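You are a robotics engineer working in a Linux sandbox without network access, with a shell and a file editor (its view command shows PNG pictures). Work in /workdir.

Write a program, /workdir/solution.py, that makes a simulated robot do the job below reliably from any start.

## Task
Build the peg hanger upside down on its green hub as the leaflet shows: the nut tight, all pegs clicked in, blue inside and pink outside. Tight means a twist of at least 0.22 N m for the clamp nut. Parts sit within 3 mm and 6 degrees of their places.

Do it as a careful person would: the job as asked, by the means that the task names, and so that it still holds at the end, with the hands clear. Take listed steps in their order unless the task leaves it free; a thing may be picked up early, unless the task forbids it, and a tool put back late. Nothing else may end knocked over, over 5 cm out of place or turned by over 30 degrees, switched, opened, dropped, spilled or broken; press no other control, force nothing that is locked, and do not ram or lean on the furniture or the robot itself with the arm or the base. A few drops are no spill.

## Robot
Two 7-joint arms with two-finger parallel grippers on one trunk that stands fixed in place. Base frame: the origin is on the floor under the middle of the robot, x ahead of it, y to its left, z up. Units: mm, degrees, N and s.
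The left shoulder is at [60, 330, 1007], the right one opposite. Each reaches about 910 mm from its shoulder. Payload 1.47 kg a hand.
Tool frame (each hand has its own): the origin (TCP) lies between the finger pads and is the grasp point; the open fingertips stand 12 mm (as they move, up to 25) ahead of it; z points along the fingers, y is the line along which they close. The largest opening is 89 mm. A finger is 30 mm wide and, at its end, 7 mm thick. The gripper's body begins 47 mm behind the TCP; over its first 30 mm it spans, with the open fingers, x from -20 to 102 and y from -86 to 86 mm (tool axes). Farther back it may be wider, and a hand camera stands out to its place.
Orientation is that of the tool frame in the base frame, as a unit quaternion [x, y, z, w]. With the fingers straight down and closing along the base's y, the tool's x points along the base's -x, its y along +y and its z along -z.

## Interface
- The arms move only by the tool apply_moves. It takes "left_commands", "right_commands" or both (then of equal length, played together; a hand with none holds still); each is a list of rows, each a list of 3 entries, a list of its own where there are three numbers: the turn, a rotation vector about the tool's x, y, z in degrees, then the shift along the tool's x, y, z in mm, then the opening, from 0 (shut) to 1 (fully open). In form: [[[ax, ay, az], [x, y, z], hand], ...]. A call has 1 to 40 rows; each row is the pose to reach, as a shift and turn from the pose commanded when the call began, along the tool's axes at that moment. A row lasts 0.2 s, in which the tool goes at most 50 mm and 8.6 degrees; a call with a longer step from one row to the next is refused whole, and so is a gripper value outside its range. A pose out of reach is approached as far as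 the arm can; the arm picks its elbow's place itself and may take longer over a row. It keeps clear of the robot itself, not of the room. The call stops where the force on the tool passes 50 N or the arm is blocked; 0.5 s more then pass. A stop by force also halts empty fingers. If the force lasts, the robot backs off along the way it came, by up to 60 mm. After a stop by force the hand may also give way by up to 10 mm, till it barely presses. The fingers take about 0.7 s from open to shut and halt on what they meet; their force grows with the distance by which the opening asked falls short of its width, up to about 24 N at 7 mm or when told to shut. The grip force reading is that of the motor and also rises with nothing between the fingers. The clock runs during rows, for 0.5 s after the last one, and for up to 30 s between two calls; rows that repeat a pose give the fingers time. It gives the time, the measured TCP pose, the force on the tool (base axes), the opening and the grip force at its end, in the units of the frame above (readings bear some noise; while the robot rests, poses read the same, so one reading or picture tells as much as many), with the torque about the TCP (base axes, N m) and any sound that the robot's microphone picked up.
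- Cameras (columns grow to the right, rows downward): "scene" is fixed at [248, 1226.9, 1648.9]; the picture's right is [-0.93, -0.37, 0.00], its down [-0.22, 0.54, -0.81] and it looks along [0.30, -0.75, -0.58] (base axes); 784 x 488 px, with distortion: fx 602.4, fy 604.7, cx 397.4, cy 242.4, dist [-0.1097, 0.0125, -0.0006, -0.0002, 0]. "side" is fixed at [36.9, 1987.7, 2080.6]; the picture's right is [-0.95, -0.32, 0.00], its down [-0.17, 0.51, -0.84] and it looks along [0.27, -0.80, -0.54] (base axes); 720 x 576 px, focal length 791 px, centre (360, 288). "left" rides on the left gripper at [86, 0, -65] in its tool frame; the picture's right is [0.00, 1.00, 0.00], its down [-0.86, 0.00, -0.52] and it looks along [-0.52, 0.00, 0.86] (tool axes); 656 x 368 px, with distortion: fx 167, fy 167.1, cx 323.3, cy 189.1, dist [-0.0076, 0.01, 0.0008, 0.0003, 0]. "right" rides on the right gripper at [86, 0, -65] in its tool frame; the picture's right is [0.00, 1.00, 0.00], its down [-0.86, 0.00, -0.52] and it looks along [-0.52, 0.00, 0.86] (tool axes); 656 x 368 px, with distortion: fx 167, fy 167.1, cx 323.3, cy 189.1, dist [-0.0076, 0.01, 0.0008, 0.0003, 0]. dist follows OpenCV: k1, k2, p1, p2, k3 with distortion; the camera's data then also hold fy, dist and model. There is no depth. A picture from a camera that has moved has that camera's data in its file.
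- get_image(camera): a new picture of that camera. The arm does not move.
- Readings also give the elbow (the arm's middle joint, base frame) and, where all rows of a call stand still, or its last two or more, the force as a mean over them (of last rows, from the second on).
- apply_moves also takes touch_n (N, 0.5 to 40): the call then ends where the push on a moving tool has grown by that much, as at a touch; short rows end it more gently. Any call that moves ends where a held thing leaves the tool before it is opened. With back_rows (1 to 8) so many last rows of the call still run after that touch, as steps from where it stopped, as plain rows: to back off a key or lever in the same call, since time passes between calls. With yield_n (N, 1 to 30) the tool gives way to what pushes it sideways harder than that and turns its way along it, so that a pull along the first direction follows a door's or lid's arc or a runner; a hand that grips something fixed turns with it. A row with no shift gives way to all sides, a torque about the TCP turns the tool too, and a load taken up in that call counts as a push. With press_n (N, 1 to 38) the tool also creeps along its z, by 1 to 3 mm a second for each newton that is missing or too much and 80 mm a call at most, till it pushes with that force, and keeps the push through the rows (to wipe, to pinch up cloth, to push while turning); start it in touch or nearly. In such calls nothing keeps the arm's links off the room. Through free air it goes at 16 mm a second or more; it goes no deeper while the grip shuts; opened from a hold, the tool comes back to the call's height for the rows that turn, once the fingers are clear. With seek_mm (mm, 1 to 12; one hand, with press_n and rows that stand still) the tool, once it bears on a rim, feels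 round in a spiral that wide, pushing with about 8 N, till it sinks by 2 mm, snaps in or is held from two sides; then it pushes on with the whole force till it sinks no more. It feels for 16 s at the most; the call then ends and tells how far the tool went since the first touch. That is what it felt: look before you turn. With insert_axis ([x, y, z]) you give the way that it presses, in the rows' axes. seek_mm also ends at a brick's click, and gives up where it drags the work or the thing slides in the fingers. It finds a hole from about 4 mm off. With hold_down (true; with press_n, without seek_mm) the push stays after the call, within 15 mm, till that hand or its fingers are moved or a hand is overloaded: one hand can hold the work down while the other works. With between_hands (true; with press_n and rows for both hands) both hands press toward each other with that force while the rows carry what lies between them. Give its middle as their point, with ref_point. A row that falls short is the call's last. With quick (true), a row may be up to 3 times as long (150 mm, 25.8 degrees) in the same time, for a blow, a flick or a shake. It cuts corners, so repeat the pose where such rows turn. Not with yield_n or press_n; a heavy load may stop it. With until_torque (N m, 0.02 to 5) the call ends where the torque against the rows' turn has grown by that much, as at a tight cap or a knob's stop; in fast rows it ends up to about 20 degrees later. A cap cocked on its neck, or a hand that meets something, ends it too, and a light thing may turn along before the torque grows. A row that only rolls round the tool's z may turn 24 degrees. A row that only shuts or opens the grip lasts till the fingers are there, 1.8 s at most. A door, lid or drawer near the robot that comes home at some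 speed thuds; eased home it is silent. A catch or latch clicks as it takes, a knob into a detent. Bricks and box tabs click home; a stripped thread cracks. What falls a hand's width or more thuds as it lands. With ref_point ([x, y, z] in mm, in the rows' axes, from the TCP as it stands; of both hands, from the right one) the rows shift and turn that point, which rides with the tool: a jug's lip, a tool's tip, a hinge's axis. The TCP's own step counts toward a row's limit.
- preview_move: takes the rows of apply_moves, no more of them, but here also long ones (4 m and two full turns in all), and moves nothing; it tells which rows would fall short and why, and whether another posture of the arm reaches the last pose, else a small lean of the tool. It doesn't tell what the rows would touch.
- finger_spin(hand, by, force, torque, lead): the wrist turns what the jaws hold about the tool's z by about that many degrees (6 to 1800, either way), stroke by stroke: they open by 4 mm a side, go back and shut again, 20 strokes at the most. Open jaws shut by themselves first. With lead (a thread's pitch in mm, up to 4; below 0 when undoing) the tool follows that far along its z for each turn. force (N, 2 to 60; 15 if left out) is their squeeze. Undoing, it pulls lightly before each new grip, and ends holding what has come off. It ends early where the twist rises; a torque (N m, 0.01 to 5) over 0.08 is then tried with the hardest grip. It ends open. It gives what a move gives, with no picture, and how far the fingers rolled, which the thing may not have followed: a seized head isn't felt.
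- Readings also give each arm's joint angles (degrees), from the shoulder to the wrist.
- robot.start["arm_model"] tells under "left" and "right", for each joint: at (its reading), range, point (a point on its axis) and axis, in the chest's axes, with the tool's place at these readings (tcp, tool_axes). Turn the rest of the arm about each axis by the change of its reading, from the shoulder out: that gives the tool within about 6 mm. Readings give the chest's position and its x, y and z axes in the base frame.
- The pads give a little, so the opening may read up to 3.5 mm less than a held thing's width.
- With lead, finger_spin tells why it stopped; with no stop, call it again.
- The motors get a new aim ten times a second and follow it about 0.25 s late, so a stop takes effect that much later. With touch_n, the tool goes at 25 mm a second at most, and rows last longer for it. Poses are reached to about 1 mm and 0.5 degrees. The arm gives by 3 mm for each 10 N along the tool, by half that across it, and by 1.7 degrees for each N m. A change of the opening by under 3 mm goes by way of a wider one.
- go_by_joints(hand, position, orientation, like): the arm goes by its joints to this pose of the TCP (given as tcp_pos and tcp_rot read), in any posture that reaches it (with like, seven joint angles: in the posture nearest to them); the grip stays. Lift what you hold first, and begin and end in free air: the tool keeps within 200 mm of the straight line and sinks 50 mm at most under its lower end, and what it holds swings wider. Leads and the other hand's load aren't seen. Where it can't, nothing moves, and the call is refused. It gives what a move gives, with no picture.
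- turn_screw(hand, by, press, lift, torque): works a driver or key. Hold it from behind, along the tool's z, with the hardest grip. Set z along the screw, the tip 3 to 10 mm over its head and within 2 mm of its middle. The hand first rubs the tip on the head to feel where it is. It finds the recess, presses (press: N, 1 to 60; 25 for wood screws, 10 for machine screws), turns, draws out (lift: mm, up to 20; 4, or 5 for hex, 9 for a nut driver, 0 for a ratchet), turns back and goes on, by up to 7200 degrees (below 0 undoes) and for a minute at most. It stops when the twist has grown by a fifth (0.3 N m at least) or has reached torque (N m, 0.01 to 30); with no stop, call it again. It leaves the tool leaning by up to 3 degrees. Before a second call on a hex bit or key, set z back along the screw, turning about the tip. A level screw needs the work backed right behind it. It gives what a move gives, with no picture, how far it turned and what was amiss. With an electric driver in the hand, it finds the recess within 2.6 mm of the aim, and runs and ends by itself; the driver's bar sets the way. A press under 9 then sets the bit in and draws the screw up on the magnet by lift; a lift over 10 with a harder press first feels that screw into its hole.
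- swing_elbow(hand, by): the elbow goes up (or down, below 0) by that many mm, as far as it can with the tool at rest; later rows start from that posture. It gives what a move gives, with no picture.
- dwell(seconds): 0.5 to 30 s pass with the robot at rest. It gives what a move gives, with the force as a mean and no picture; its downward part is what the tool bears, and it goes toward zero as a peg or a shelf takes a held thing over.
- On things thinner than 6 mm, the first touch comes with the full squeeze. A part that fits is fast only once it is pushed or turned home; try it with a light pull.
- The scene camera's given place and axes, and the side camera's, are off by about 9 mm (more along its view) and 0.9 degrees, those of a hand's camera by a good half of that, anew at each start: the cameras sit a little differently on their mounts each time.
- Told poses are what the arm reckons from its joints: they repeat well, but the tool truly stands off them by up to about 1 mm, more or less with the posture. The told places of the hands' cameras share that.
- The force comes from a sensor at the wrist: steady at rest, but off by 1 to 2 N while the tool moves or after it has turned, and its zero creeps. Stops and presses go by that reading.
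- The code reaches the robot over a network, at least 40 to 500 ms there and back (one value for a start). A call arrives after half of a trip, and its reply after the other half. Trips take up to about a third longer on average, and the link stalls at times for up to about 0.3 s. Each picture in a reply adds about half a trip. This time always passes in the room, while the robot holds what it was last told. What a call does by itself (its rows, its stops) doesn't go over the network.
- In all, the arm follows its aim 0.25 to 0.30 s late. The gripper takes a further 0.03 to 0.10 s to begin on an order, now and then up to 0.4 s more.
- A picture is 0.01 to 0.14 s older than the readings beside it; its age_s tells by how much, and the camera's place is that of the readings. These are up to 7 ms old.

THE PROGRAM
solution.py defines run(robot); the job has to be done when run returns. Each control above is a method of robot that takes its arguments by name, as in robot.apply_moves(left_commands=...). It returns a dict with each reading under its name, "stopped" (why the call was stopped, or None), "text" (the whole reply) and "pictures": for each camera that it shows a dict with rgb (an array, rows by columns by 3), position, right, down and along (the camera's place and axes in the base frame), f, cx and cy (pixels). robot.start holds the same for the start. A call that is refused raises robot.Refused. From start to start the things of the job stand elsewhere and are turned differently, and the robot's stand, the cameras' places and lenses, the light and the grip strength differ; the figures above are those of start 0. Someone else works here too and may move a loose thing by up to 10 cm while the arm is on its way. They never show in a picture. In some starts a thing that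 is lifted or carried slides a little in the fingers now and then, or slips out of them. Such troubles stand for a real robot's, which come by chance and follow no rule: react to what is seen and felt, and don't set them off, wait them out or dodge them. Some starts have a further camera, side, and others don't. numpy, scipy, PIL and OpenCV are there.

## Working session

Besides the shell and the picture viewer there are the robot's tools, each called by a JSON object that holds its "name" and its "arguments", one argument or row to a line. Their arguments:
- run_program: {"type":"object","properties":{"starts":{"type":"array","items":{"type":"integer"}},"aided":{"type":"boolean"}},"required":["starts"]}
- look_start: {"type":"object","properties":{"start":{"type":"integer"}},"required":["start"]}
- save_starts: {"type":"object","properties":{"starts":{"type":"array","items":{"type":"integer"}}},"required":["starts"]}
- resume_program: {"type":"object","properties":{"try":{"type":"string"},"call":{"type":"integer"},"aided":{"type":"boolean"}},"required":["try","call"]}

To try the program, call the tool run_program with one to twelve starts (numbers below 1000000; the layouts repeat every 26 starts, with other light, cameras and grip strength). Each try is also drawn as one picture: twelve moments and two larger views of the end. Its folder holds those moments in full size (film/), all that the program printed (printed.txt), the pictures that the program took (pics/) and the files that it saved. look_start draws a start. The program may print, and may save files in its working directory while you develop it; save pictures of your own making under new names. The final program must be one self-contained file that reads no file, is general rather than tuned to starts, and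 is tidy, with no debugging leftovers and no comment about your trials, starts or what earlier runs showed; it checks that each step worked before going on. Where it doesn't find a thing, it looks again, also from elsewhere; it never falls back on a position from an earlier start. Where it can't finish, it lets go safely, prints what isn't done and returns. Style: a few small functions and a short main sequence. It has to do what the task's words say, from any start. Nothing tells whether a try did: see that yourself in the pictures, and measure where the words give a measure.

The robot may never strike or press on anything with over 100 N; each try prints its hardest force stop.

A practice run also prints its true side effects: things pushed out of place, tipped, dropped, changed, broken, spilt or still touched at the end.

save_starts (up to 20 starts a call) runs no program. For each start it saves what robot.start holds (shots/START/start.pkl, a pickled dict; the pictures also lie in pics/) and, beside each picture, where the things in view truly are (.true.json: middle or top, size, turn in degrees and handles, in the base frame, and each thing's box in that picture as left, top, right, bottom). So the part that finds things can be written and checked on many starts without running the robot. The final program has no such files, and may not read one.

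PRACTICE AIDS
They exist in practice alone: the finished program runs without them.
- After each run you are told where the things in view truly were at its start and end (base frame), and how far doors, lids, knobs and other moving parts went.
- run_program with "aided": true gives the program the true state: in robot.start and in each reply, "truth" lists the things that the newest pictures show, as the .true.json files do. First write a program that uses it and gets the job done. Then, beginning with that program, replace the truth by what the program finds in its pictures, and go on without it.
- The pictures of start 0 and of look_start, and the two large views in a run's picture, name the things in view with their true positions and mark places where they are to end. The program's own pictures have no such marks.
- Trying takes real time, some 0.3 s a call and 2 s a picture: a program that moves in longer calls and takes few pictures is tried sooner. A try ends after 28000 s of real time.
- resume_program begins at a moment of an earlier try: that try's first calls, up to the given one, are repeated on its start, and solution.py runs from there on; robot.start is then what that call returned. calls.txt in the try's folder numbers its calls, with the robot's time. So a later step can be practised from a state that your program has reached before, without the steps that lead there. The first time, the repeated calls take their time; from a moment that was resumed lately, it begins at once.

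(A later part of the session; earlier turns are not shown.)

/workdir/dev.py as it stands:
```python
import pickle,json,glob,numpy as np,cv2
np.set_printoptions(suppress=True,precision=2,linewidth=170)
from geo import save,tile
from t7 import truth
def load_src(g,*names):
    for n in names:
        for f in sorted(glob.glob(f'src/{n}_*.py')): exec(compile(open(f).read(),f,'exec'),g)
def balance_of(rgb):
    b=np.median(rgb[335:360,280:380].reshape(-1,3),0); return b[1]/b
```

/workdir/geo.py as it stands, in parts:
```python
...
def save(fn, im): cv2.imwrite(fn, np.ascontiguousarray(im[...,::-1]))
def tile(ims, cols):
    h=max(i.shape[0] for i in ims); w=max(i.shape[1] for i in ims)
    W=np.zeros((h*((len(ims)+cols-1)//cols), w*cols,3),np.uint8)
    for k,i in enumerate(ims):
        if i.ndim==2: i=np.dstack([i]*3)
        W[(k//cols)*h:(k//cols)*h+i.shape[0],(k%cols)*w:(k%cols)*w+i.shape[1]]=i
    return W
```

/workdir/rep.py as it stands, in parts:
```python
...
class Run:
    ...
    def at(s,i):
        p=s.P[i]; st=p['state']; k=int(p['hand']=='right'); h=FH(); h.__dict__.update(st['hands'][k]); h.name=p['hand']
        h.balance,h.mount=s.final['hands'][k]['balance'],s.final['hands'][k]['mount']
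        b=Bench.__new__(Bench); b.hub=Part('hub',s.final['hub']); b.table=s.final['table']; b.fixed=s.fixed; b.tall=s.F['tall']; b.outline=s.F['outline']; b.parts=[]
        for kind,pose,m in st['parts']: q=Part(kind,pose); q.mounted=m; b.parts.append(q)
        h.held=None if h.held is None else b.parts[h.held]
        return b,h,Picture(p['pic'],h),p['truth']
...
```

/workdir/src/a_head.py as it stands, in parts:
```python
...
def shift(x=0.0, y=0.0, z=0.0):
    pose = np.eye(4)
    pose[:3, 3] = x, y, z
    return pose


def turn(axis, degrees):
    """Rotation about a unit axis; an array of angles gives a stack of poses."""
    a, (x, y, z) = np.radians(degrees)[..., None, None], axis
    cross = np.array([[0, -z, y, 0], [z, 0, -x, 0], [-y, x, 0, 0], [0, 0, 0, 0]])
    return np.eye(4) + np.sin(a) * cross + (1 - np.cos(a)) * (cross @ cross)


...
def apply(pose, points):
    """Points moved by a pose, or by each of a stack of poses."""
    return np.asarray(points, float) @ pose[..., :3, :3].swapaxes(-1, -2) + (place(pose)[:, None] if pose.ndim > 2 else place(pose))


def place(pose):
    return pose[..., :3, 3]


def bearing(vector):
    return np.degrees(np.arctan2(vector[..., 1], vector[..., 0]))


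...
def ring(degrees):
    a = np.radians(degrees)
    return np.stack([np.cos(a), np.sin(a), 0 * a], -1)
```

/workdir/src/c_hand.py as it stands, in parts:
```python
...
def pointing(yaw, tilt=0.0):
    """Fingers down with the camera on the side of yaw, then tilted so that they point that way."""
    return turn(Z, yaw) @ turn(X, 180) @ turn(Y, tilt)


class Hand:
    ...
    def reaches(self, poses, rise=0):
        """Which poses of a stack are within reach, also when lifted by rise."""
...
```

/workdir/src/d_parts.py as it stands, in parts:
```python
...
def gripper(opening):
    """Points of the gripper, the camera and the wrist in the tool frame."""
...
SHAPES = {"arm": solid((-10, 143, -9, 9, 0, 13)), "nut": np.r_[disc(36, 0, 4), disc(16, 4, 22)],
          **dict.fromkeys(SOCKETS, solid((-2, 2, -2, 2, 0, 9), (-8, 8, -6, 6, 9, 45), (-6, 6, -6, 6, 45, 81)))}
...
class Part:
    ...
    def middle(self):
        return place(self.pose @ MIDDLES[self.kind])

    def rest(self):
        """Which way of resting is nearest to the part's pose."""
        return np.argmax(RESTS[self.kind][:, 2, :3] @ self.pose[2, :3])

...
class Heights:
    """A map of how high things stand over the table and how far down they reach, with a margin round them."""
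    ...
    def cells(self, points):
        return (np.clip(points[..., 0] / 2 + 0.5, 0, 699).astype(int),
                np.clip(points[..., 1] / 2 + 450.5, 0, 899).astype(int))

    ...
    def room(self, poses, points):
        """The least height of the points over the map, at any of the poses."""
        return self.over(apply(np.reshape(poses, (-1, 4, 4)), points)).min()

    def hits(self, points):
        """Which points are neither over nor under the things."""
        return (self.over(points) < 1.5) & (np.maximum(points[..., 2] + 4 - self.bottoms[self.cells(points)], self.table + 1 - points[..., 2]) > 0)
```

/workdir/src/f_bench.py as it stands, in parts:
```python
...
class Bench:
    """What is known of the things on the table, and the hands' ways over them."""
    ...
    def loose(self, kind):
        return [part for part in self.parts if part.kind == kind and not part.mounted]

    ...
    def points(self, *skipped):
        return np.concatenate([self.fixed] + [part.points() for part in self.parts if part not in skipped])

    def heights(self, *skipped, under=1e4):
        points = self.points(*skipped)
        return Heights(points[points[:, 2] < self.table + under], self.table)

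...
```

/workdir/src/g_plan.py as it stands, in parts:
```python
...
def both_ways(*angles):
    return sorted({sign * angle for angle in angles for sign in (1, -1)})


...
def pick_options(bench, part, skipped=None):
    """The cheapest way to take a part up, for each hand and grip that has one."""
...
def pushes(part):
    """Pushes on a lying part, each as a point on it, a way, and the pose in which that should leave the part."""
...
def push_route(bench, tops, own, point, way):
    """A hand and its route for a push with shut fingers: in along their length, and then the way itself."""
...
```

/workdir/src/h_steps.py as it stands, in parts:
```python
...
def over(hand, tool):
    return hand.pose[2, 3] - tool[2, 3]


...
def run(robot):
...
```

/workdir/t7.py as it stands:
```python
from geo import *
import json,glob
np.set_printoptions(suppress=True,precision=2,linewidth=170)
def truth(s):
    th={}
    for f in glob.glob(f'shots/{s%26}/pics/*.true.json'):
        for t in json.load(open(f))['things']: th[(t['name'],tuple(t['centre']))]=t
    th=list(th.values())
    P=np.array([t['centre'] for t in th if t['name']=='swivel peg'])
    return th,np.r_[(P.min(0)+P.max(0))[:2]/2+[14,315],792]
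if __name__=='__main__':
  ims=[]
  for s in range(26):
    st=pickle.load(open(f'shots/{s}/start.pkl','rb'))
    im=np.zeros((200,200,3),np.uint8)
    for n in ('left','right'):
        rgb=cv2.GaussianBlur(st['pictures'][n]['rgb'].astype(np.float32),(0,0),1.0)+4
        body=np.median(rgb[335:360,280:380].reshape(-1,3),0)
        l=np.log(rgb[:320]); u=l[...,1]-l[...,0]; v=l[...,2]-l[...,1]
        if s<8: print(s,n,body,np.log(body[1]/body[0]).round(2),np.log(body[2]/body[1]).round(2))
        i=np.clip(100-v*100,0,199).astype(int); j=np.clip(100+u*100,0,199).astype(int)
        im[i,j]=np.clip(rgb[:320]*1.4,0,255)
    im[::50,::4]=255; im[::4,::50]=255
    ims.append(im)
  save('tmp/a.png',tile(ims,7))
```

```bash
cd /workdir; export OMP_NUM_THREADS=1; grep -n "#" runs/037*181*/trace.txt | cut -c1-200 | sed -n '20,75p' | grep -v "socket\|host\|sits\|last look"; grep -n " pic " runs/037_start173/trace.txt | sed -n '28,36p'
cat > t95.py <<'E'
# states in which a part was stuck
from rep import *
import sys
def state(run,i):
    r=Run(run); b0,h,p,_=r.at(i)
    class R: start=pickle.load(open(f'shots/{int(run.split("start")[1])%26}/start.pkl','rb'))
    R.start.setdefault('stopped',None); R.start.setdefault('text','')
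    b=Bench(R); b.__dict__.update(b0.__dict__); b.holes=[]
    return b
def draw(b,part,extra=(),k=2):
    c=place(b.hub.pose); im=np.full((400*k,400*k,3),255,np.uint8)
    def put(P,col):
        for x,y,z in P[np.argsort(P[:,2])]: cv2.circle(im,(int((200-(y-c[1]))*k),int((200-(x-c[0]))*k)),2,col if col else (int(200-(z-720)*1.4),)*3,-1)
    put(b.points(part),None); put(part.points(),(255,0,0))
    for P,col in extra: put(P,col)
    return im
E
```

```text
307:   # shown [-15.0, 0.0, -3.0, 0.0, 2.0, 0.0] 0.67 [0.01, -0.0, -0.31, -0.0, -0.04, -0.0] [0.21, 0.06, 0.06, 0.0, 1.0, 1.0, 0.0, 0.0, 0.0] [619.7, 292.6, 805.4] 
314:   # taking over taker [62.0, -0.0, 26.5] [0.0, 0.0, -1.0] giver [11.18, -18.13, 6.0] [-0.0, 1.0, -0.0]
327:   # in hand [-0.28, -0.15, -0.02, 0.0, 0.03, -0.19] [0.87, 1.0, 1.0, 1.0] 
335:   # PLAN arm rest 0 cost 0 left at [600.6 246.2 720.6] grip [52.   0.   2.5] tilt 0 side 180 slant [0. 0. 0.] exit [0. 0. 0.] drawn 0 goal [701.3  26.9 794.1  72. ]
355:   # in hand [-0.89, 0.15, -0.22, 0.0, 0.07, -0.0] [0.84, 1.0, 1.0, 1.0] 
363:   # PLAN arm rest 0 cost 0 left at [701.1 283.1 720.6] grip [52.   0.   2.5] tilt 0 side 180 slant [ 0.  0. -0.] exit [0. 0. 0.] drawn 0 goal [670.6  16.9 794.1 144. ]
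376:   # in hand [0.63, -0.62, -0.51, 0.0, 0.11, 0.3] [0.63, 1.0, 1.0, 1.0] 
384:   # PLAN arm rest 0 cost 3 left at [548.9 256.1 720.6] grip [57.3 -0.   8.6] tilt 24 side 180 slant [-0.  0. -0.] exit [0. 0. 0.] drawn 0 goal [720.3   0.8 794.1   0. ]
399:   # in hand [0.01, -0.13, -1.68, -0.06, -1.1, 0.98] [0.42, 1.0, 0.0, 0.0] 
423:   # PLAN nut rest 0 cost 0 right at [ 610.2 -188.2  720.6] grip [0.  0.  6.5] tilt 0 side 0 slant [0. 0. 0.] exit [0. 0. 0.] drawn 0 goal [692.8   0.8 806.1   0. ]
481:   # skew [6.87, 2.56, 5.11, 4.75, 5.52]
482:   # straighten left [102.0, 0.0, 2.5] [0.0, -0.0, -1.0]
493:   # straighten left [102.0, 0.0, 2.5] [-0.0, 0.0, -1.0]
504:   # straighten left [102.0, 0.0, 2.5] [-0.0, -0.0, -1.0]
514:   # straighten left [99.64, 0.0, 11.32] [0.59, 0.0, -0.81]
524:   # straighten right [102.0, 0.0, 2.5] [0.0, 0.0, -1.0]
554:   # skew [2.13, 2.0, 0.81, 0.43, 1.24]
555:   # PLAN blue rest 0 cost 4 right at [ 581.9 -344.7  727.6] grip [ 0.  0. 54.] tilt 32 side 0 slant [-0. -0. -0.] exit [0. 0. 0.] drawn 0 goal [793.6   0.7 799.1   0.2]
576:   # PLAN blue rest 0 cost 4 right at [ 582.  -284.5  727.6] grip [ 0.  0. 54.] tilt 32 side 0 slant [ 0. -0. -0.] exit [0. 0. 0.] drawn 0 goal [724.8  95.  799.1  71.6]
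598:   # PLAN blue rest 0 cost 0 right at [ 678.1 -344.6  727.6] grip [ 0.  0. 54.] tilt 0 side 0 slant [ 0. -0.  0.] exit [0. 0. 0.] drawn 0 goal [610.9 -57.2 799.1  35.2]
127:123 pic left 27 
132:128 pic left 28 
134:130 pic left 29 
136:132 pic left 30 
141:137 pic left 31 
152:142 pic left 32 
160:149 pic left 33 
167:154 pic left 34 
174:159 pic left 35 
```

```bash
cd /workdir; export OMP_NUM_THREADS=1; grep -n "#" runs/037*181*/trace.txt | cut -c1-200 | sed -n '75,130p' | grep -v "socket\|host\|sits\|last look" | head -20;  awk '/# fine/{print prev} / pic /{prev=$0}' runs/037_start181/trace.txt | head
```

```text
609:   # TROUBLE a part slipped out of the fingers
713:   # coarse blue 0.75 
727:   # fits [(0.6, 3), (0.5, 1), (0.3, 1), (0.2, 3)] [0.82, 0.72, 0.26, 0.0, 0.0]
728:   # fits [(0.6, 3), (0.5, 1), (0.3, 1), (0.2, 3)] [0.82, 0.72, 0.26, 0.0, 0.0]
729:   # merits 0.67 [0.57, 0.57] [array([664., -75., 728.]), array([664., -75., 728.])]
730:   # fine 0.67 True rest 3 
731:   # survey 433 MB 
733:   # PLAN blue rest 0 cost 0 right at [ 725.9 -344.8  727.6] grip [ 0.  0. 54.] tilt 0 side 0 slant [0. 0. 0.] exit [0. 0. 0.] drawn 0 goal [610.9 -57.2 799.1  35.2]
754:   # PLAN blue rest 0 cost 0 right at [ 677.6 -284.6  727.6] grip [ 0.  0. 54.] tilt 0 side 0 slant [0. 0. 0.] exit [0. 0. 0.] drawn 0 goal [612.2  59.7 799.1 143.9]
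776:   # TROUBLE no blue peg is found within reach
888:   # coarse blue 0.75 
904:   # fits [(0.6, 3), (0.6, 1), (0.3, 1), (0.2, 3)] [0.84, 0.71, 0.31, 0.0, 0.0]
905:   # fits [(0.6, 3), (0.5, 1), (0.3, 1), (0.2, 3)] [0.84, 0.71, 0.28, 0.0, 0.0]
906:   # merits 0.67 [0.6, 0.59] [array([664., -75., 728.]), array([664., -75., 728.])]
907:   # fine 0.67 True rest 3 
908:   # survey 433 MB 
910:   # TROUBLE no blue peg is found within reach
1021:   # coarse blue 0.75 
1037:   # fits [(0.6, 3), (0.6, 1), (0.3, 1), (0.2, 3)] [0.82, 0.65, 0.26, 0.0, 0.0]
1038:   # fits [(0.6, 3), (0.6, 1), (0.3, 1), (0.2, 3)] [0.82, 0.67, 0.26, 0.0, 0.0]
270 pic left 60 
646 pic right 124 
807 pic right 159 
932 pic right 188 
1057 pic right 217 
1182 pic right 246 
1307 pic right 275 
1432 pic right 304 
1557 pic right 333 
1682 pic right 362 
```

```bash
cd /workdir; export OMP_NUM_THREADS=1; cat > t96.py <<'E'
from t95 import *
ims=[]
for run,i,kind in (('037_start173',32,'arm'),('037_start173',45,'arm'),('037_start181',125,'blue'),('037_start181',135,'blue')):
    b=state(run,i); part=min(b.loose(kind),key=lambda p:np.linalg.norm(p.middle()-place(b.hub.pose)))
    print(run,i,part.middle(),part.rest(),len(pick_options(b,part)),flush=True)
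    ims.append(draw(b,part,k=2)[100:700,100:700])
    tops, own, shape = b.heights(part), Heights(part.points(), b.table - 9), SHAPES[part.kind][::3]
    tall = ndimage.gaussian_filter(np.float32(tops.tops > b.table + 45), 25)
    crowding = lambda pose: np.quantile(tall[tops.cells(apply(pose, shape))], 0.2)
    rubs = lambda pose: tops.hits(apply(shift(z=2) @ pose, shape)).mean()
    print('now',crowding(part.pose),rubs(part.pose))
    for point,way,pose in pushes(part):
        if i in (32,125): print('  ',(point-place(b.hub.pose))[:2].round(),way[:2].round(),round(crowding(pose)/crowding(part.pose),2),round(max(rubs(pose),rubs((pose+part.pose)/2)),2), bool(push_route(b,tops,own,point,way)))
save('tmp/a.png',tile(ims,2))
E
python t96.py
```

```text
037_start173 32 [673.23  66.28 726.4 ] 0 0
now 0.2372165 0.0
   [ 74. 138.] [20.  2.] 0.78 0.0 False
   [ 74. 138.] [40.  3.] 0.56 0.0 False
   [ 74. 138.] [70.  6.] 0.29 0.0 False
   [ 74. 138.] [-20.  -2.] 1.2 0.04 False
   [ 74. 138.] [-40.  -3.] 1.35 0.04 False
   [ 74. 138.] [-70.  -6.] 1.44 0.06 False
   [ 77. 111.] [20.  2.] 0.7 0.0 False
   [ 77. 111.] [40.  3.] 0.45 0.0 False
   [ 77. 111.] [70.  6.] 0.21 0.0 False
   [ 77. 111.] [-20.  -2.] 1.27 0.06 False
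   [ 77. 111.] [-40.  -3.] 1.46 0.06 False
   [ 77. 111.] [-70.  -6.] 1.53 0.02 False
   [80. 66.] [  2. -20.] 1.19 0.0 False
   [80. 66.] [  3. -40.] 1.42 0.0 False
   [80. 66.] [  6. -70.] 1.44 0.0 False
   [80. 66.] [20.  2.] 0.71 0.0 False
   [80. 66.] [40.  3.] 0.46 0.0 False
   [80. 66.] [70.  6.] 0.22 0.11 False
   [80. 66.] [-2. 20.] 0.85 0.0 False
   [80. 66.] [-3. 40.] 0.7 0.0 False
   [80. 66.] [-6. 70.] 0.45 0.0 False
   [80. 66.] [-20.  -2.] 1.27 0.04 False
   [80. 66.] [-40.  -3.] 1.45 0.04 False
   [80. 66.] [-70.  -6.] 1.49 0.05 False
   [84. 21.] [20.  2.] 1.03 0.0 False
   [84. 21.] [40.  3.] 1.02 0.02 False
   [84. 21.] [70.  6.] 0.79 0.01 False
   [84. 21.] [-20.  -2.] 1.02 0.0 False
   [84. 21.] [-40.  -3.] 1.1 0.0 False
   [84. 21.] [-70.  -6.] 1.39 0.12 False
   [86. -6.] [20.  2.] 1.07 0.0 False
   [86. -6.] [40.  3.] 1.12 0.0 False
   [86. -6.] [70.  6.] 1.0 0.12 False
   [86. -6.] [-20.  -2.] 0.98 0.0 False
   [86. -6.] [-40.  -3.] 1.01 0.0 False
   [86. -6.] [-70.  -6.] 1.23 0.0 False
037_start173 45 [673.23  66.28 726.4 ] 0 0
now 0.2372165 0.0
037_start181 125 [664.27 -74.54 727.56] 3 0
now 0.42918035 0.0
   [-66. -71.] [ 3. 20.] 1.08 0.0 False
   [-66. -71.] [ 5. 40.] 1.16 0.0 False
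   [-66. -71.] [ 9. 69.] 1.32 0.0 False
   [-66. -71.] [ -3. -20.] 0.85 0.0 False
   [-66. -71.] [ -5. -40.] 0.66 0.0 False
   [-66. -71.] [ -9. -69.] 0.39 0.0 False
   [-52. -72.] [ 3. 20.] 1.13 0.0 True
   [-52. -72.] [ 5. 40.] 1.24 0.0 False
   [-52. -72.] [ 9. 69.] 1.43 0.0 False
   [-52. -72.] [ -3. -20.] 0.79 0.0 False
   [-52. -72.] [ -5. -40.] 0.57 0.0 False
   [-52. -72.] [ -9. -69.] 0.3 0.0 False
   [-29. -75.] [20. -3.] 1.05 0.0 False
   [-29. -75.] [40. -5.] 1.04 0.0 False
   [-29. -75.] [69. -9.] 0.82 0.0 False
   [-29. -75.] [ 3. 20.] 1.21 0.0 False
   [-29. -75.] [ 5. 40.] 1.39 0.0 False
   [-29. -75.] [ 9. 69.] 1.53 0.19 False
   [-29. -75.] [-20.   3.] 0.91 0.0 False
   [-29. -75.] [-40.   5.] 0.82 0.0 False
   [-29. -75.] [-69.   9.] 0.61 0.0 False
   [-29. -75.] [ -3. -20.] 0.76 0.0 False
   [-29. -75.] [ -5. -40.] 0.54 0.0 False
   [-29. -75.] [ -9. -69.] 0.28 0.0 False
   [ -5. -78.] [ 3. 20.] 1.05 0.0 False
   [ -5. -78.] [ 5. 40.] 1.17 0.0 False
   [ -5. -78.] [ 9. 69.] 1.45 0.23 False
   [ -5. -78.] [ -3. -20.] 0.88 0.0 False
   [ -5. -78.] [ -5. -40.] 0.66 0.0 False
   [ -5. -78.] [ -9. -69.] 0.38 0.0 False
   [  9. -80.] [ 3. 20.] 1.01 0.0 False
   [  9. -80.] [ 5. 40.] 1.1 0.0 False
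   [  9. -80.] [ 9. 69.] 1.36 0.05 False
   [  9. -80.] [ -3. -20.] 0.93 0.0 False
   [  9. -80.] [ -5. -40.] 0.77 0.0 False
   [  9. -80.] [ -9. -69.] 0.49 0.0 False
037_start181 135 [664.27 -74.54 727.56] 3 0
now 0.42918035 0.0
```

View /workdir/tmp/a.png

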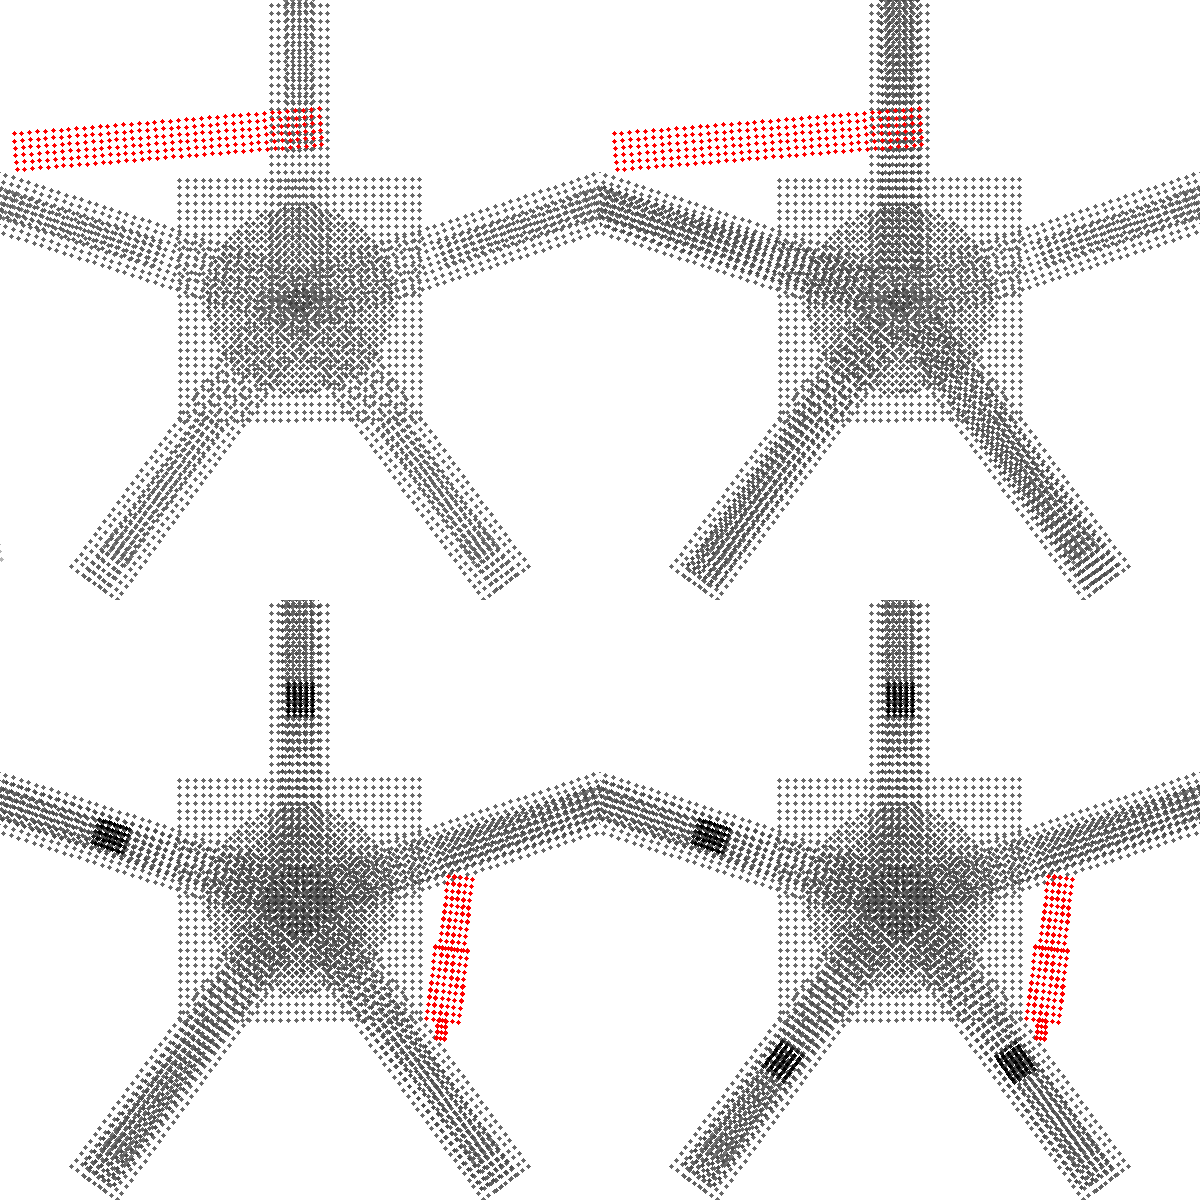

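```bash
cd /workdir; cat mkstate.py; ls tmp/*.py; cat tmp/short.py tmp/drop.py; sed -n '136,150p' runs/037_start173/trace.txt | cut -c1-200; sed -n '135,141p' runs/037_start173/calls.txt | cut -c1-200; grep -n "pic right 124" runs/037_start181/trace.txt; cat dev.py | head -40
```

```text
# writes tmp/state.py: restore(bench) from the state of a run at picture i (dev only)
import pickle,sys,numpy as np,zlib,base64
name,i=sys.argv[1],int(sys.argv[2])
P=pickle.load(open(f'runs/{name}/pics.pkl','rb')); F=pickle.load(open(f'runs/{name}/fixed.pkl','rb'))
st=P[i]['state']; fin=P[-1]['state']
blob=base64.b64encode(zlib.compress(pickle.dumps(dict(st=st,fin=fin,F=dict(F,fixed=F['fixed'].astype(np.float16),tall=F['tall'].astype(np.float16)))))).decode()
open('tmp/state.py','w').write(f'''
def restore(bench):
    import pickle, zlib, base64
    d = pickle.loads(zlib.decompress(base64.b64decode("{blob}")))
    st, fin, F = d["st"], d["fin"], d["F"]
    bench.hub, bench.table, bench.fixed, bench.tall, bench.outline = Part("hub", fin["hub"]), fin["table"], F["fixed"].astype(float), F["tall"].astype(float), ConvexHull(cv2.boxPoints(cv2.minAreaRect(F["outline"][:, 0].astype(np.float32)))).equations if F["outline"].ndim == 3 else F["outline"]
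    for kind, pose, mounted in st["parts"]:
        bench.parts.append(Part(kind, pose)); bench.parts[-1].mounted = mounted
    for hand, h in zip(bench.hands, fin["hands"]):
        hand.mount, hand.balance, hand.opening = h["mount"], h["balance"], hand.width
''')
print(P[i]['n'],len(blob))
tmp/b_old.py
tmp/drop.py
tmp/ed.py
tmp/exp.py
tmp/exp_rake.py
tmp/m1.py
tmp/m2.py
tmp/m3.py
tmp/m4.py
tmp/m5.py
tmp/model0.py
tmp/near.py
tmp/play.py
tmp/short.py
tmp/spy.py
tmp/state.py
tmp/sub.py
tmp/torque.py
tmp/x1.py

# dev only: more falls of arms and nut; stops after the first align and tries the nut's tightness
if int(abs(0)) == 0:
    _mount = mount
    def mount(bench, name, goals):
        if name != "blue":
            if name == "nut": SPY.__dict__["falls"] = min(SPY.__dict__.get("falls", 0), 1); DROPS["nut"] = 0.3 if abs(bench.hub.pose[0, 3] - 493) < 3 else 0.8
            return _mount(bench, name, goals)
        hand = bench.nearest(bench.hub); nut = [p for p in bench.parts if p.kind == "nut"][0]
        goal = Goal(bench.hub, shift(z=ARM_TOP), [(abs(yaw) / 90, yaw) for yaw in range(-180, 180, 15)])
        (hand, i), (c, off) = min(place_options(bench, "nut", goal, nut).items(), key=lambda w: w[1][0])
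        tool = bench.hub.pose @ off @ HOLDS["nut"][0].grips[0]
        def yaw():
            hand.picture(); return [(t["name"][:5], t["yaw"]) for t in SPY.truth if "nut" in t["name"] or "hub" in t["name"]]
        bench.travel(hand, shift(z=30) @ tool, opening=48); a = yaw()
        hand.move(tool, step=3, touch_n=4); hand.move(opening=0)
        r0 = SPY.dwell(seconds=0.5); p0 = hand.pose
        hand.move(*[hand.pose @ turn(Z, k) for k in np.arange(0.5, 15, 0.5)], until_torque=0.25)
        r1 = SPY.dwell(seconds=0.5); b = yaw()
        print("TIGHT", a, b, "turned", round(unscrew(inv(p0) @ hand.pose)[5], 1), "torque", round(r1[hand.name + "_ft_torque"][2] - r0[hand.name + "_ft_torque"][2], 2), "until" in hand.text or hand.text[-120:].split("\n")[-1][:60])
        hand.move(opening=48); hand.move(shift(z=40) @ hand.pose)
        raise Trouble("end of the experiment")

# dev only: lets carried parts fall now and then, as real slips do
DROPS = dict(arm=0.3, nut=0.3, blue=0.2, pink=0.2)
_take, _hswing = take, Hand.swing
def _rng():
    if not hasattr(SPY, "_r") or callable(SPY._r):
        SPY.__dict__["_r"] = np.random.default_rng(int(abs(SPY.start["left_tcp_pos"][0] * 10 + SPY.start["right_tcp_pos"][1] * 1000) + SPY.start["pictures"]["left"]["f"] * 100))
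    return SPY._r
def _fall(hand, ahead, step):
    note("DROP", hand.held.kind, place(hand.pose))
    hand.held = None
    hand.move(ahead, opening=hand.width + 25, step=step)
    hand.move(opening=0)
    raise Trouble("a part slipped out of the fingers")
def take(pick, seen):
    hand, rng = pick.hand, _rng()
    hand.fall_after = None
    if rng.random() < DROPS[pick.part.kind] and SPY.__dict__.get("falls", 0) < 3:
        SPY.__dict__["falls"] = SPY.__dict__.get("falls", 0) + 1
        if rng.random() < (0.15 if pick.part.kind in SOCKETS else 0.5):
            route = pick.route.copy()
            route[-1] = shift(z=-rng.uniform(0, 55)) @ route[-1]
            _take(pick._replace(route=route), seen)
            _fall(hand, shift(z=20) @ hand.pose, 10)
        _take(pick, seen)
        hand.fall_after = rng.uniform(0, 230)
    else:
        _take(pick, seen)
def _swing(hand, goal):
    if hand.held and getattr(hand, "fall_after", None) is not None:
        way = np.linspace(hand.joints, goal, 50); poses = hand.forward(way)[0]
        run = np.r_[0, np.cumsum(np.linalg.norm(np.diff(place(poses), axis=0), axis=1))]
        k = int(np.clip(np.searchsorted(run, hand.fall_after), 1, 42)); hand.fall_after = None
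        _hswing(hand, way[k])
        _fall(hand, poses[min(k + 5, 49)], 30)
    return _hswing(hand, goal)
Hand.swing = _swing
132 pic left 30 
133 213.2 apply l 1r  [729.0, 139.9, 830.1] F [-2.6, -6.2, 2.8] w 88.4  
134 214.9 go_by l   [723.6, 141.9, 829.7] F [-2.2, -4.8, 2.1] w 88.4  
135 216.6 go_by l   [716.3, 144.3, 828.9] F [-1.5, -3.3, 1.2] w 88.4  
136 217.4 apply l 1r  [715.8, 142.9, 814.4] F [-1.4, -3.3, 1.6] w 88.4  
137 pic left 31 
   # fits [(2.5, 0), (1.5, 3), (1.2, 0), (1.1, 0), (1.0, 3), (0.9, 3)] [0.23, 0.4, 0.4, 0.37, 0.49]
   # fits [(2.5, 0), (1.5, 3), (1.5, 0), (1.3, 3), (1.0, 3), (1.0, 0)] [0.23, 0.4, 0.4, 0.37, 0.49]
   # fits [(0.0, 1), (0.0, 1), (-0.1, 3), (-0.1, 3), (-0.1, 3), (-0.1, 3)] [0.0, 0.0, 0.0, 0.0, 0.0]
   # merits 0.64 [2.53, 2.52, 0.0] [array([673.,  66., 726.]), array([673.,  66., 726.]), array([718., 128., 729.])]
   # fine 0.64 True rest 0 
   # PLAN arm rest 0 cost 0 left at [602.3 183.4 720.4] grip [52.   0.   2.5] tilt 0 side 180 slant [-0.  0.  0.] exit [0. 0. 0.] drawn 0 goal [570.6  16.4 793.9 144.1]
138 248.6 apply l 2r  [715.2, 143.0, 844.4] F [-1.2, -2.9, 1.3] w 88.4  cpu 44.6
139 250.4 go_by l   [644.5, 154.5, 850.6] F [-1.6, -5.2, 1.8] w 88.4  
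140 252.2 go_by l   [550.7, 174.7, 844.2] F [-2.3, -5.9, 3.0] w 88.4  
135 216.6 s go_by_joints
136 217.4 s apply_moves
137 217.5 s get_image
138 248.6 s apply_moves
139 250.4 s go_by_joints
140 252.2 s go_by_joints
141 253.6 s apply_moves
726:646 pic right 124 
import pickle,json,glob,numpy as np,cv2
np.set_printoptions(suppress=True,precision=2,linewidth=170)
from geo import save,tile
from t7 import truth
def load_src(g,*names):
    for n in names:
        for f in sorted(glob.glob(f'src/{n}_*.py')): exec(compile(open(f).read(),f,'exec'),g)
def balance_of(rgb):
    b=np.median(rgb[335:360,280:380].reshape(-1,3),0); return b[1]/b
```

```bash
cd /workdir; cat tmp/exp_rake.py; cat tmp/x1.py | head -40
```

```text
def peg_truth(hand):
    hand.picture()
    return [(t["centre"], t["tilt"], t["yaw"]) for t in SPY.truth if "peg" in t["name"] and t["centre"][2] < 740]

def build(bench):
    restore(bench)
    bench.survey()
    note("survey", parts=bench.parts)
    for mode, rel, force in (("press", 0, 3), ("press", 90, 3), ("hook", 90, 0), ("press", 45, 6)):
        peg = [p for p in bench.parts if p.rest()][0]
        axis, tops = bearing(peg.pose[:3, 2]), bench.heights(peg)
        ways = []
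        for hand, yaw, tilt in itertools.product(bench.hands, [axis + rel, axis + rel + 180, axis - rel, axis - rel + 180], (55, 45)):
            c = peg.middle() + (6 * Z if mode == "press" else -4 * Z + 22 * ring(yaw))
            tool = shift(*c) @ pointing(yaw, tilt) @ shift(15, 0, -24)
            end = shift(*-40 * ring(yaw)) @ tool
            if hand.reaches([tool, end], RISE).all() and tops.room([tool, end], gripper(0)) > 1 and bench.from_edge(c - 40 * ring(yaw)) > 60:
                ways.append((np.linalg.norm(c - 40 * ring(yaw) - [400, -170, 727]), hand, tool, end, yaw, tilt))
        if not ways:
            note("no way", mode, rel); continue
        _, hand, tool, end, yaw, tilt = min(ways, key=lambda w: w[0])
        bench.travel(hand, shift(z=RISE) @ tool, shift(z=20) @ tool, opening=1e-3)
        note("RAKE", mode, rel, force, "yaw", yaw, "tilt", tilt, peg_truth(hand))
        if mode == "press":
            hand.move(shift(z=8) @ tool, shift(z=-6) @ tool, step=2, touch_n=2)
            hand.move(shift(*-40 * ring(yaw)) @ hand.pose, step=4, press_n=force, insert_axis=(-hand.pose[2, :3]).tolist())
        else:
            hand.move(tool, step=2, touch_n=2)
            hand.move(end, step=4, touch_n=12)
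        hand.move(shift(z=30) @ hand.pose)
        note("AFTER", peg_truth(hand))
        bench.parts.remove(peg)
        bench.find_strays([bench.view(hand, peg.middle(), y, 260, -20) for y in (-90, 0, 90)], peg.kind)
    arms = [part for part in bench.parts if part.mounted and part.kind == "arm"]
    turns = [(abs(yaw) / 3, yaw + side) for yaw in both_ways(0, 20, 45, 70) for side in (0, 180)]
    done = [p for p in bench.parts if p.mounted and p.kind == "blue"]
    goals = [Goal(arm, shift(73, 0, BOSS_TOP - STEM), turns) for arm in arms]
    move_on(bench, "blue", [g for g in goals if all(apart(p.pose, g.host.pose @ g.offset) > 20 for p in done)])

def run(robot):
    h = Hand(robot, "left")
    print(h.joints, place(h.pose))
    start, sj = h.pose.copy(), h.joints.copy()
    def go(pose, like=True, tag=''):
        k = dict(hand='left', position=place(pose).tolist(), orientation=Rotation.from_matrix(pose[:3,:3]).as_quat().tolist())
        if like: k['like'] = h.solve(pose)[0][0].tolist()
        import time; t = time.time()
        try:
            r = robot.go_by_joints(**k); h.read(r); print(tag, 'OK', r['t'], h.joints, np.round(k.get('like', 0)), round(time.time()-t,1)); return True
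        except robot.Refused as e:
            print(tag, 'NO', e, round(time.time()-t,1)); return False
    G = flat(761.29,0.03,890.1,-.2)@pointing(180,-24)
    d = unscrew(inv(h.pose)@G)
    print(robot.preview_move(left_commands=[[d[3:].tolist(), d[:3].tolist(), 0]])['text'][-400:])
    for i in range(4):
        if go(G, tag='same'): go(start, tag='back')
    for i in range(2):
        if go(G, False, tag='nolike'): go(start, tag='back')
    J = h.solve([start, G])[0]
    for f in (.3,.6,.8,1,1):
        go(h.forward((J[0]+f*(J[1]-J[0]))[None])[0][0], tag=f'via{f}')
    for i in range(3):
        if go(start, tag='back'): break
    for dz in (20,50):
        if go(shift(z=dz)@G, tag=f'up{dz}'): go(start, tag='back')
    for dx in (20,50,100):
        if go(shift(-dx)@G, tag=f'in{dx}'): go(start, tag='back')
```

```bash
cd /workdir; export OMP_NUM_THREADS=1; cat > t97.py <<'E'
from t95 import *
from collections import Counter
print(len(gripper(0)))
def routes(bench,tops,own,point,way):
    def is_free(start, end):
        return not any(tops.hits(apply(pose, body)).any() for pose in np.linspace(end, start, 9))
    body, ahead, backs = gripper(0), ring(bearing(way)), np.arange(0, 120, 2)
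    out=[];why=Counter()
    for tilt,roll,yaw in itertools.product((0,15,30,-15,-30,45,55,63),both_ways(0,15,30,45),range(0,360,15)):
        tool=turn(Z,bearing(way)+yaw)@pointing(0,tilt)@turn(X,roll)
        tips=apply(tool,body); tool=shift(*point-tips[tips[:,2]<tips[:,2].min()+1].mean(0))@tool
        touching = (own.over(apply(tool, body[body[:, 2] > -16]) - backs[:, None, None] * ahead) < 1.5).any(1)
        start = shift(*-ahead * backs[touching].max(initial=0)) @ tool
        end=shift(*way + 6 * ahead) @ start
        if not is_free(start,end): why['hit']+=1; continue
        back=next((k for k in (30,60,100,150) if min(tops.room(start@shift(z=-k), body), own.room(start@shift(z=-k), body)) > 3 and is_free(start@shift(z=-k),start)),None)
        if not back: why['entry']+=1; continue
        hs=[h.name[0] for h in bench.hands if h.reaches(np.array([start@shift(z=-back),start,end]),40).all()]
        if not hs: why['reach']+=1; continue
        out.append((tilt,roll,yaw,''.join(hs)))
    return out,why
for run,i,kind in (('037_start173',32,'arm'),('037_start173',45,'arm'),('037_start181',125,'blue'),('037_start181',135,'blue')):
    b=state(run,i); part=min(b.loose(kind),key=lambda p:np.linalg.norm(p.middle()-place(b.hub.pose)))
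    print(run,i,flush=True)
    tops, own, shape = b.heights(part), Heights(part.points(), b.table - 9), SHAPES[part.kind][::3]
    tall = ndimage.gaussian_filter(np.float32(tops.tops > b.table + 45), 25)
    crowding = lambda pose: np.quantile(tall[tops.cells(apply(pose, shape))], 0.2)
    for point,way,pose in pushes(part):
        if abs(np.linalg.norm(way)-40)>1 or crowding(pose)>.96*crowding(part.pose): continue
        point[2]=b.table+7; t=time.time(); o,w=routes(b,tops,own,point,way)
        print('  ',(point-place(b.hub.pose))[:2].round(),way[:2].round(),round(crowding(pose)/crowding(part.pose),2),len(o),dict(w),o[:6],f'{time.time()-t:.0f}s',flush=True)
E
python t97.py
```

```text
5008
037_start173 32
   [ 74. 138.] [40.  3.] 0.56 0 {'hit': 1344} [] 1s
   [ 77. 111.] [40.  3.] 0.45 0 {'hit': 1340, 'entry': 1, 'reach': 3} [] 1s
   [80. 66.] [40.  3.] 0.46 0 {'hit': 1341, 'reach': 2, 'entry': 1} [] 1s
   [80. 66.] [-3. 40.] 0.7 0 {'hit': 1343, 'entry': 1} [] 1s
037_start173 45
   [ 74. 138.] [40.  3.] 0.56 0 {'hit': 1344} [] 1s
   [ 77. 111.] [40.  3.] 0.45 0 {'hit': 1340, 'entry': 1, 'reach': 3} [] 1s
   [80. 66.] [40.  3.] 0.46 0 {'hit': 1343, 'entry': 1} [] 1s
   [80. 66.] [-3. 40.] 0.7 0 {'hit': 1344} [] 1s
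037_start181 125
   [-66. -71.] [ -5. -40.] 0.66 0 {'hit': 1344} [] 1s
   [-52. -72.] [ -5. -40.] 0.57 0 {'hit': 1344} [] 1s
   [-29. -75.] [-40.   5.] 0.82 0 {'hit': 1344} [] 1s
   [-29. -75.] [ -5. -40.] 0.54 0 {'hit': 1344} [] 1s
   [ -5. -78.] [ -5. -40.] 0.66 0 {'hit': 1344} [] 1s
   [  9. -80.] [ -5. -40.] 0.77 0 {'hit': 1344} [] 1s
037_start181 135
   [-66. -71.] [ -5. -40.] 0.66 0 {'hit': 1344} [] 1s
   [-52. -72.] [ -5. -40.] 0.57 0 {'hit': 1344} [] 1s
   [-29. -75.] [-40.   5.] 0.82 0 {'hit': 1344} [] 1s
   [-29. -75.] [ -5. -40.] 0.54 0 {'hit': 1344} [] 1s
   [ -5. -78.] [ -5. -40.] 0.66 0 {'hit': 1344} [] 1s
   [  9. -80.] [ -5. -40.] 0.77 0 {'hit': 1344} [] 1s
```

```bash
cd /workdir; export OMP_NUM_THREADS=1; cat > t98.py <<'E'
from t95 import *
def routes(bench,tops,own,point,way):
    body, ahead, backs = gripper(0), ring(bearing(way)), np.arange(0, 120, 2)
    out=[]
    for tilt,roll,yaw in itertools.product((0,15,30,-15,-30,45,55,63,70),both_ways(0,15,30,45),range(0,360,15)):
        tool=turn(Z,bearing(way)+yaw)@pointing(0,tilt)@turn(X,roll)
        tips=apply(tool,body); tool=shift(*point-tips[tips[:,2]<tips[:,2].min()+1].mean(0))@tool
        touching = (own.over(apply(tool, body[body[:, 2] > -16]) - backs[:, None, None] * ahead) < 1.5).any(1)
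        start = shift(*-ahead * backs[touching].max(initial=0)) @ tool
        end=shift(*way + 6 * ahead) @ start
        hit=np.any([tops.hits(apply(pose, body)) for pose in np.linspace(end, start, 4)],0)
        out.append((hit.sum(),tilt,roll,yaw,backs[touching].max(initial=0),hit,start))
    for o in sorted(out,key=lambda o:o[0])[:5]:
        P=body[o[5]]; W=apply(o[6],P)-[*place(bench.hub.pose)[:2],bench.table]
        print('      ',o[:5],len(P) and (P.min(0).round(),P.max(0).round(),W.mean(0).round()),[h.reaches(o[6],40)[0] for h in bench.hands])
for run,i,kind,sel in (('037_start173',32,'arm',(1,2)),('037_start181',125,'blue',(3,4))):
    b=state(run,i); part=min(b.loose(kind),key=lambda p:np.linalg.norm(p.middle()-place(b.hub.pose)))
    print(run,i,flush=True)
    tops, own, shape = b.heights(part), Heights(part.points(), b.table - 9), SHAPES[part.kind][::3]
    tall = ndimage.gaussian_filter(np.float32(tops.tops > b.table + 45), 25)
    crowding = lambda pose: np.quantile(tall[tops.cells(apply(pose, shape))], 0.2)
    k=-1
    for point,way,pose in pushes(part):
        if abs(np.linalg.norm(way)-40)>1 or crowding(pose)>.96*crowding(part.pose): continue
        k+=1
        if k not in sel: continue
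        point[2]=b.table+7; print('  ',(point-place(b.hub.pose))[:2].round(),way[:2].round()); routes(b,tops,own,point,way)
E
python t98.py; ls pics | head -30
```

```text
037_start173 32
   [ 77. 111.] [40.  3.]
       (np.int64(0), -30, -45, 195, np.int64(0)) 0 [np.False_, np.False_]
       (np.int64(0), -30, -45, 210, np.int64(0)) 0 [np.False_, np.False_]
       (np.int64(0), -30, -45, 225, np.int64(0)) 0 [np.False_, np.False_]
       (np.int64(0), -30, -45, 240, np.int64(0)) 0 [np.False_, np.False_]
       (np.int64(2), 30, -30, 210, np.int64(20)) (array([15.,  9., -9.], dtype=float32), array([15., 13., -9.], dtype=float32), array([ 51., 105.,  55.])) [np.False_, np.False_]
   [80. 66.] [40.  3.]
       (np.int64(0), 15, -45, 285, np.int64(26)) 0 [np.False_, np.False_]
       (np.int64(0), 15, -45, 300, np.int64(28)) 0 [np.False_, np.False_]
       (np.int64(0), -30, -45, 225, np.int64(0)) 0 [np.False_, np.False_]
       (np.int64(1), 30, -45, 285, np.int64(26)) (array([ -31.,  -52., -290.], dtype=float32), array([ -31.,  -52., -290.], dtype=float32), array([257., 252., 164.])) [np.False_, np.False_]
       (np.int64(1), -15, -45, 330, np.int64(20)) (array([-25., -18., -46.], dtype=float32), array([-25., -18., -46.], dtype=float32), array([ 60., 128.,  57.])) [np.False_, np.False_]
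037_start181 125
   [-29. -75.] [ -5. -40.]
       (np.int64(21), 45, -45, 225, np.int64(26)) (array([ -52.,  -55., -193.], dtype=float32), array([32., 16., -9.], dtype=float32), array([ -60., -129.,   66.])) [np.False_, np.False_]
       (np.int64(33), 55, 0, 180, np.int64(22)) (array([ -52.,  -53., -172.], dtype=float32), array([ 32.,  55., -30.], dtype=float32), array([   7., -129.,   69.])) [np.False_, np.True_]
       (np.int64(33), 55, 15, 165, np.int64(22)) (array([ -52.,  -53., -182.], dtype=float32), array([32., 55., -9.], dtype=float32), array([   1., -144.,   72.])) [np.False_, np.True_]
       (np.int64(34), 55, -30, 195, np.int64(24)) (array([ -52.,  -55., -172.], dtype=float32), array([32., 42., -9.], dtype=float32), array([-97., -91.,  69.])) [np.False_, np.True_]
       (np.int64(35), 55, -30, 210, np.int64(26)) (array([ -52.,  -55., -204.], dtype=float32), array([32., 55., -9.], dtype=float32), array([ -20., -159.,   70.])) [np.False_, np.True_]
   [ -5. -78.] [ -5. -40.]
       (np.int64(23), 45, -45, 210, np.int64(24)) (array([-25., -55., -90.], dtype=float32), array([38., 55., -9.], dtype=float32), array([-62., -84.,  62.])) [np.False_, np.False_]
       (np.int64(32), 45, 45, 105, np.int64(26)) (array([ -38.,  -55., -193.], dtype=float32), array([32., 55., -9.], dtype=float32), array([ -35., -118.,   66.])) [np.False_, np.True_]
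       (np.int64(33), 55, 15, 150, np.int64(20)) (array([ -52.,  -13., -182.], dtype=float32), array([32., 55., -9.], dtype=float32), array([  15., -139.,   71.])) [np.False_, np.True_]
       (np.int64(36), 15, -45, 255, np.int64(24)) (array([-58., -18., -87.], dtype=float32), array([100.,  48., -15.], dtype=float32), array([ -9., -73.,  68.])) [np.False_, np.False_]
       (np.int64(36), 15, 45, 75, np.int64(26)) (array([-15., -31., -62.], dtype=float32), array([ 90.,  18., -15.], dtype=float32), array([  1., -74.,  62.])) [np.False_, np.True_]
```

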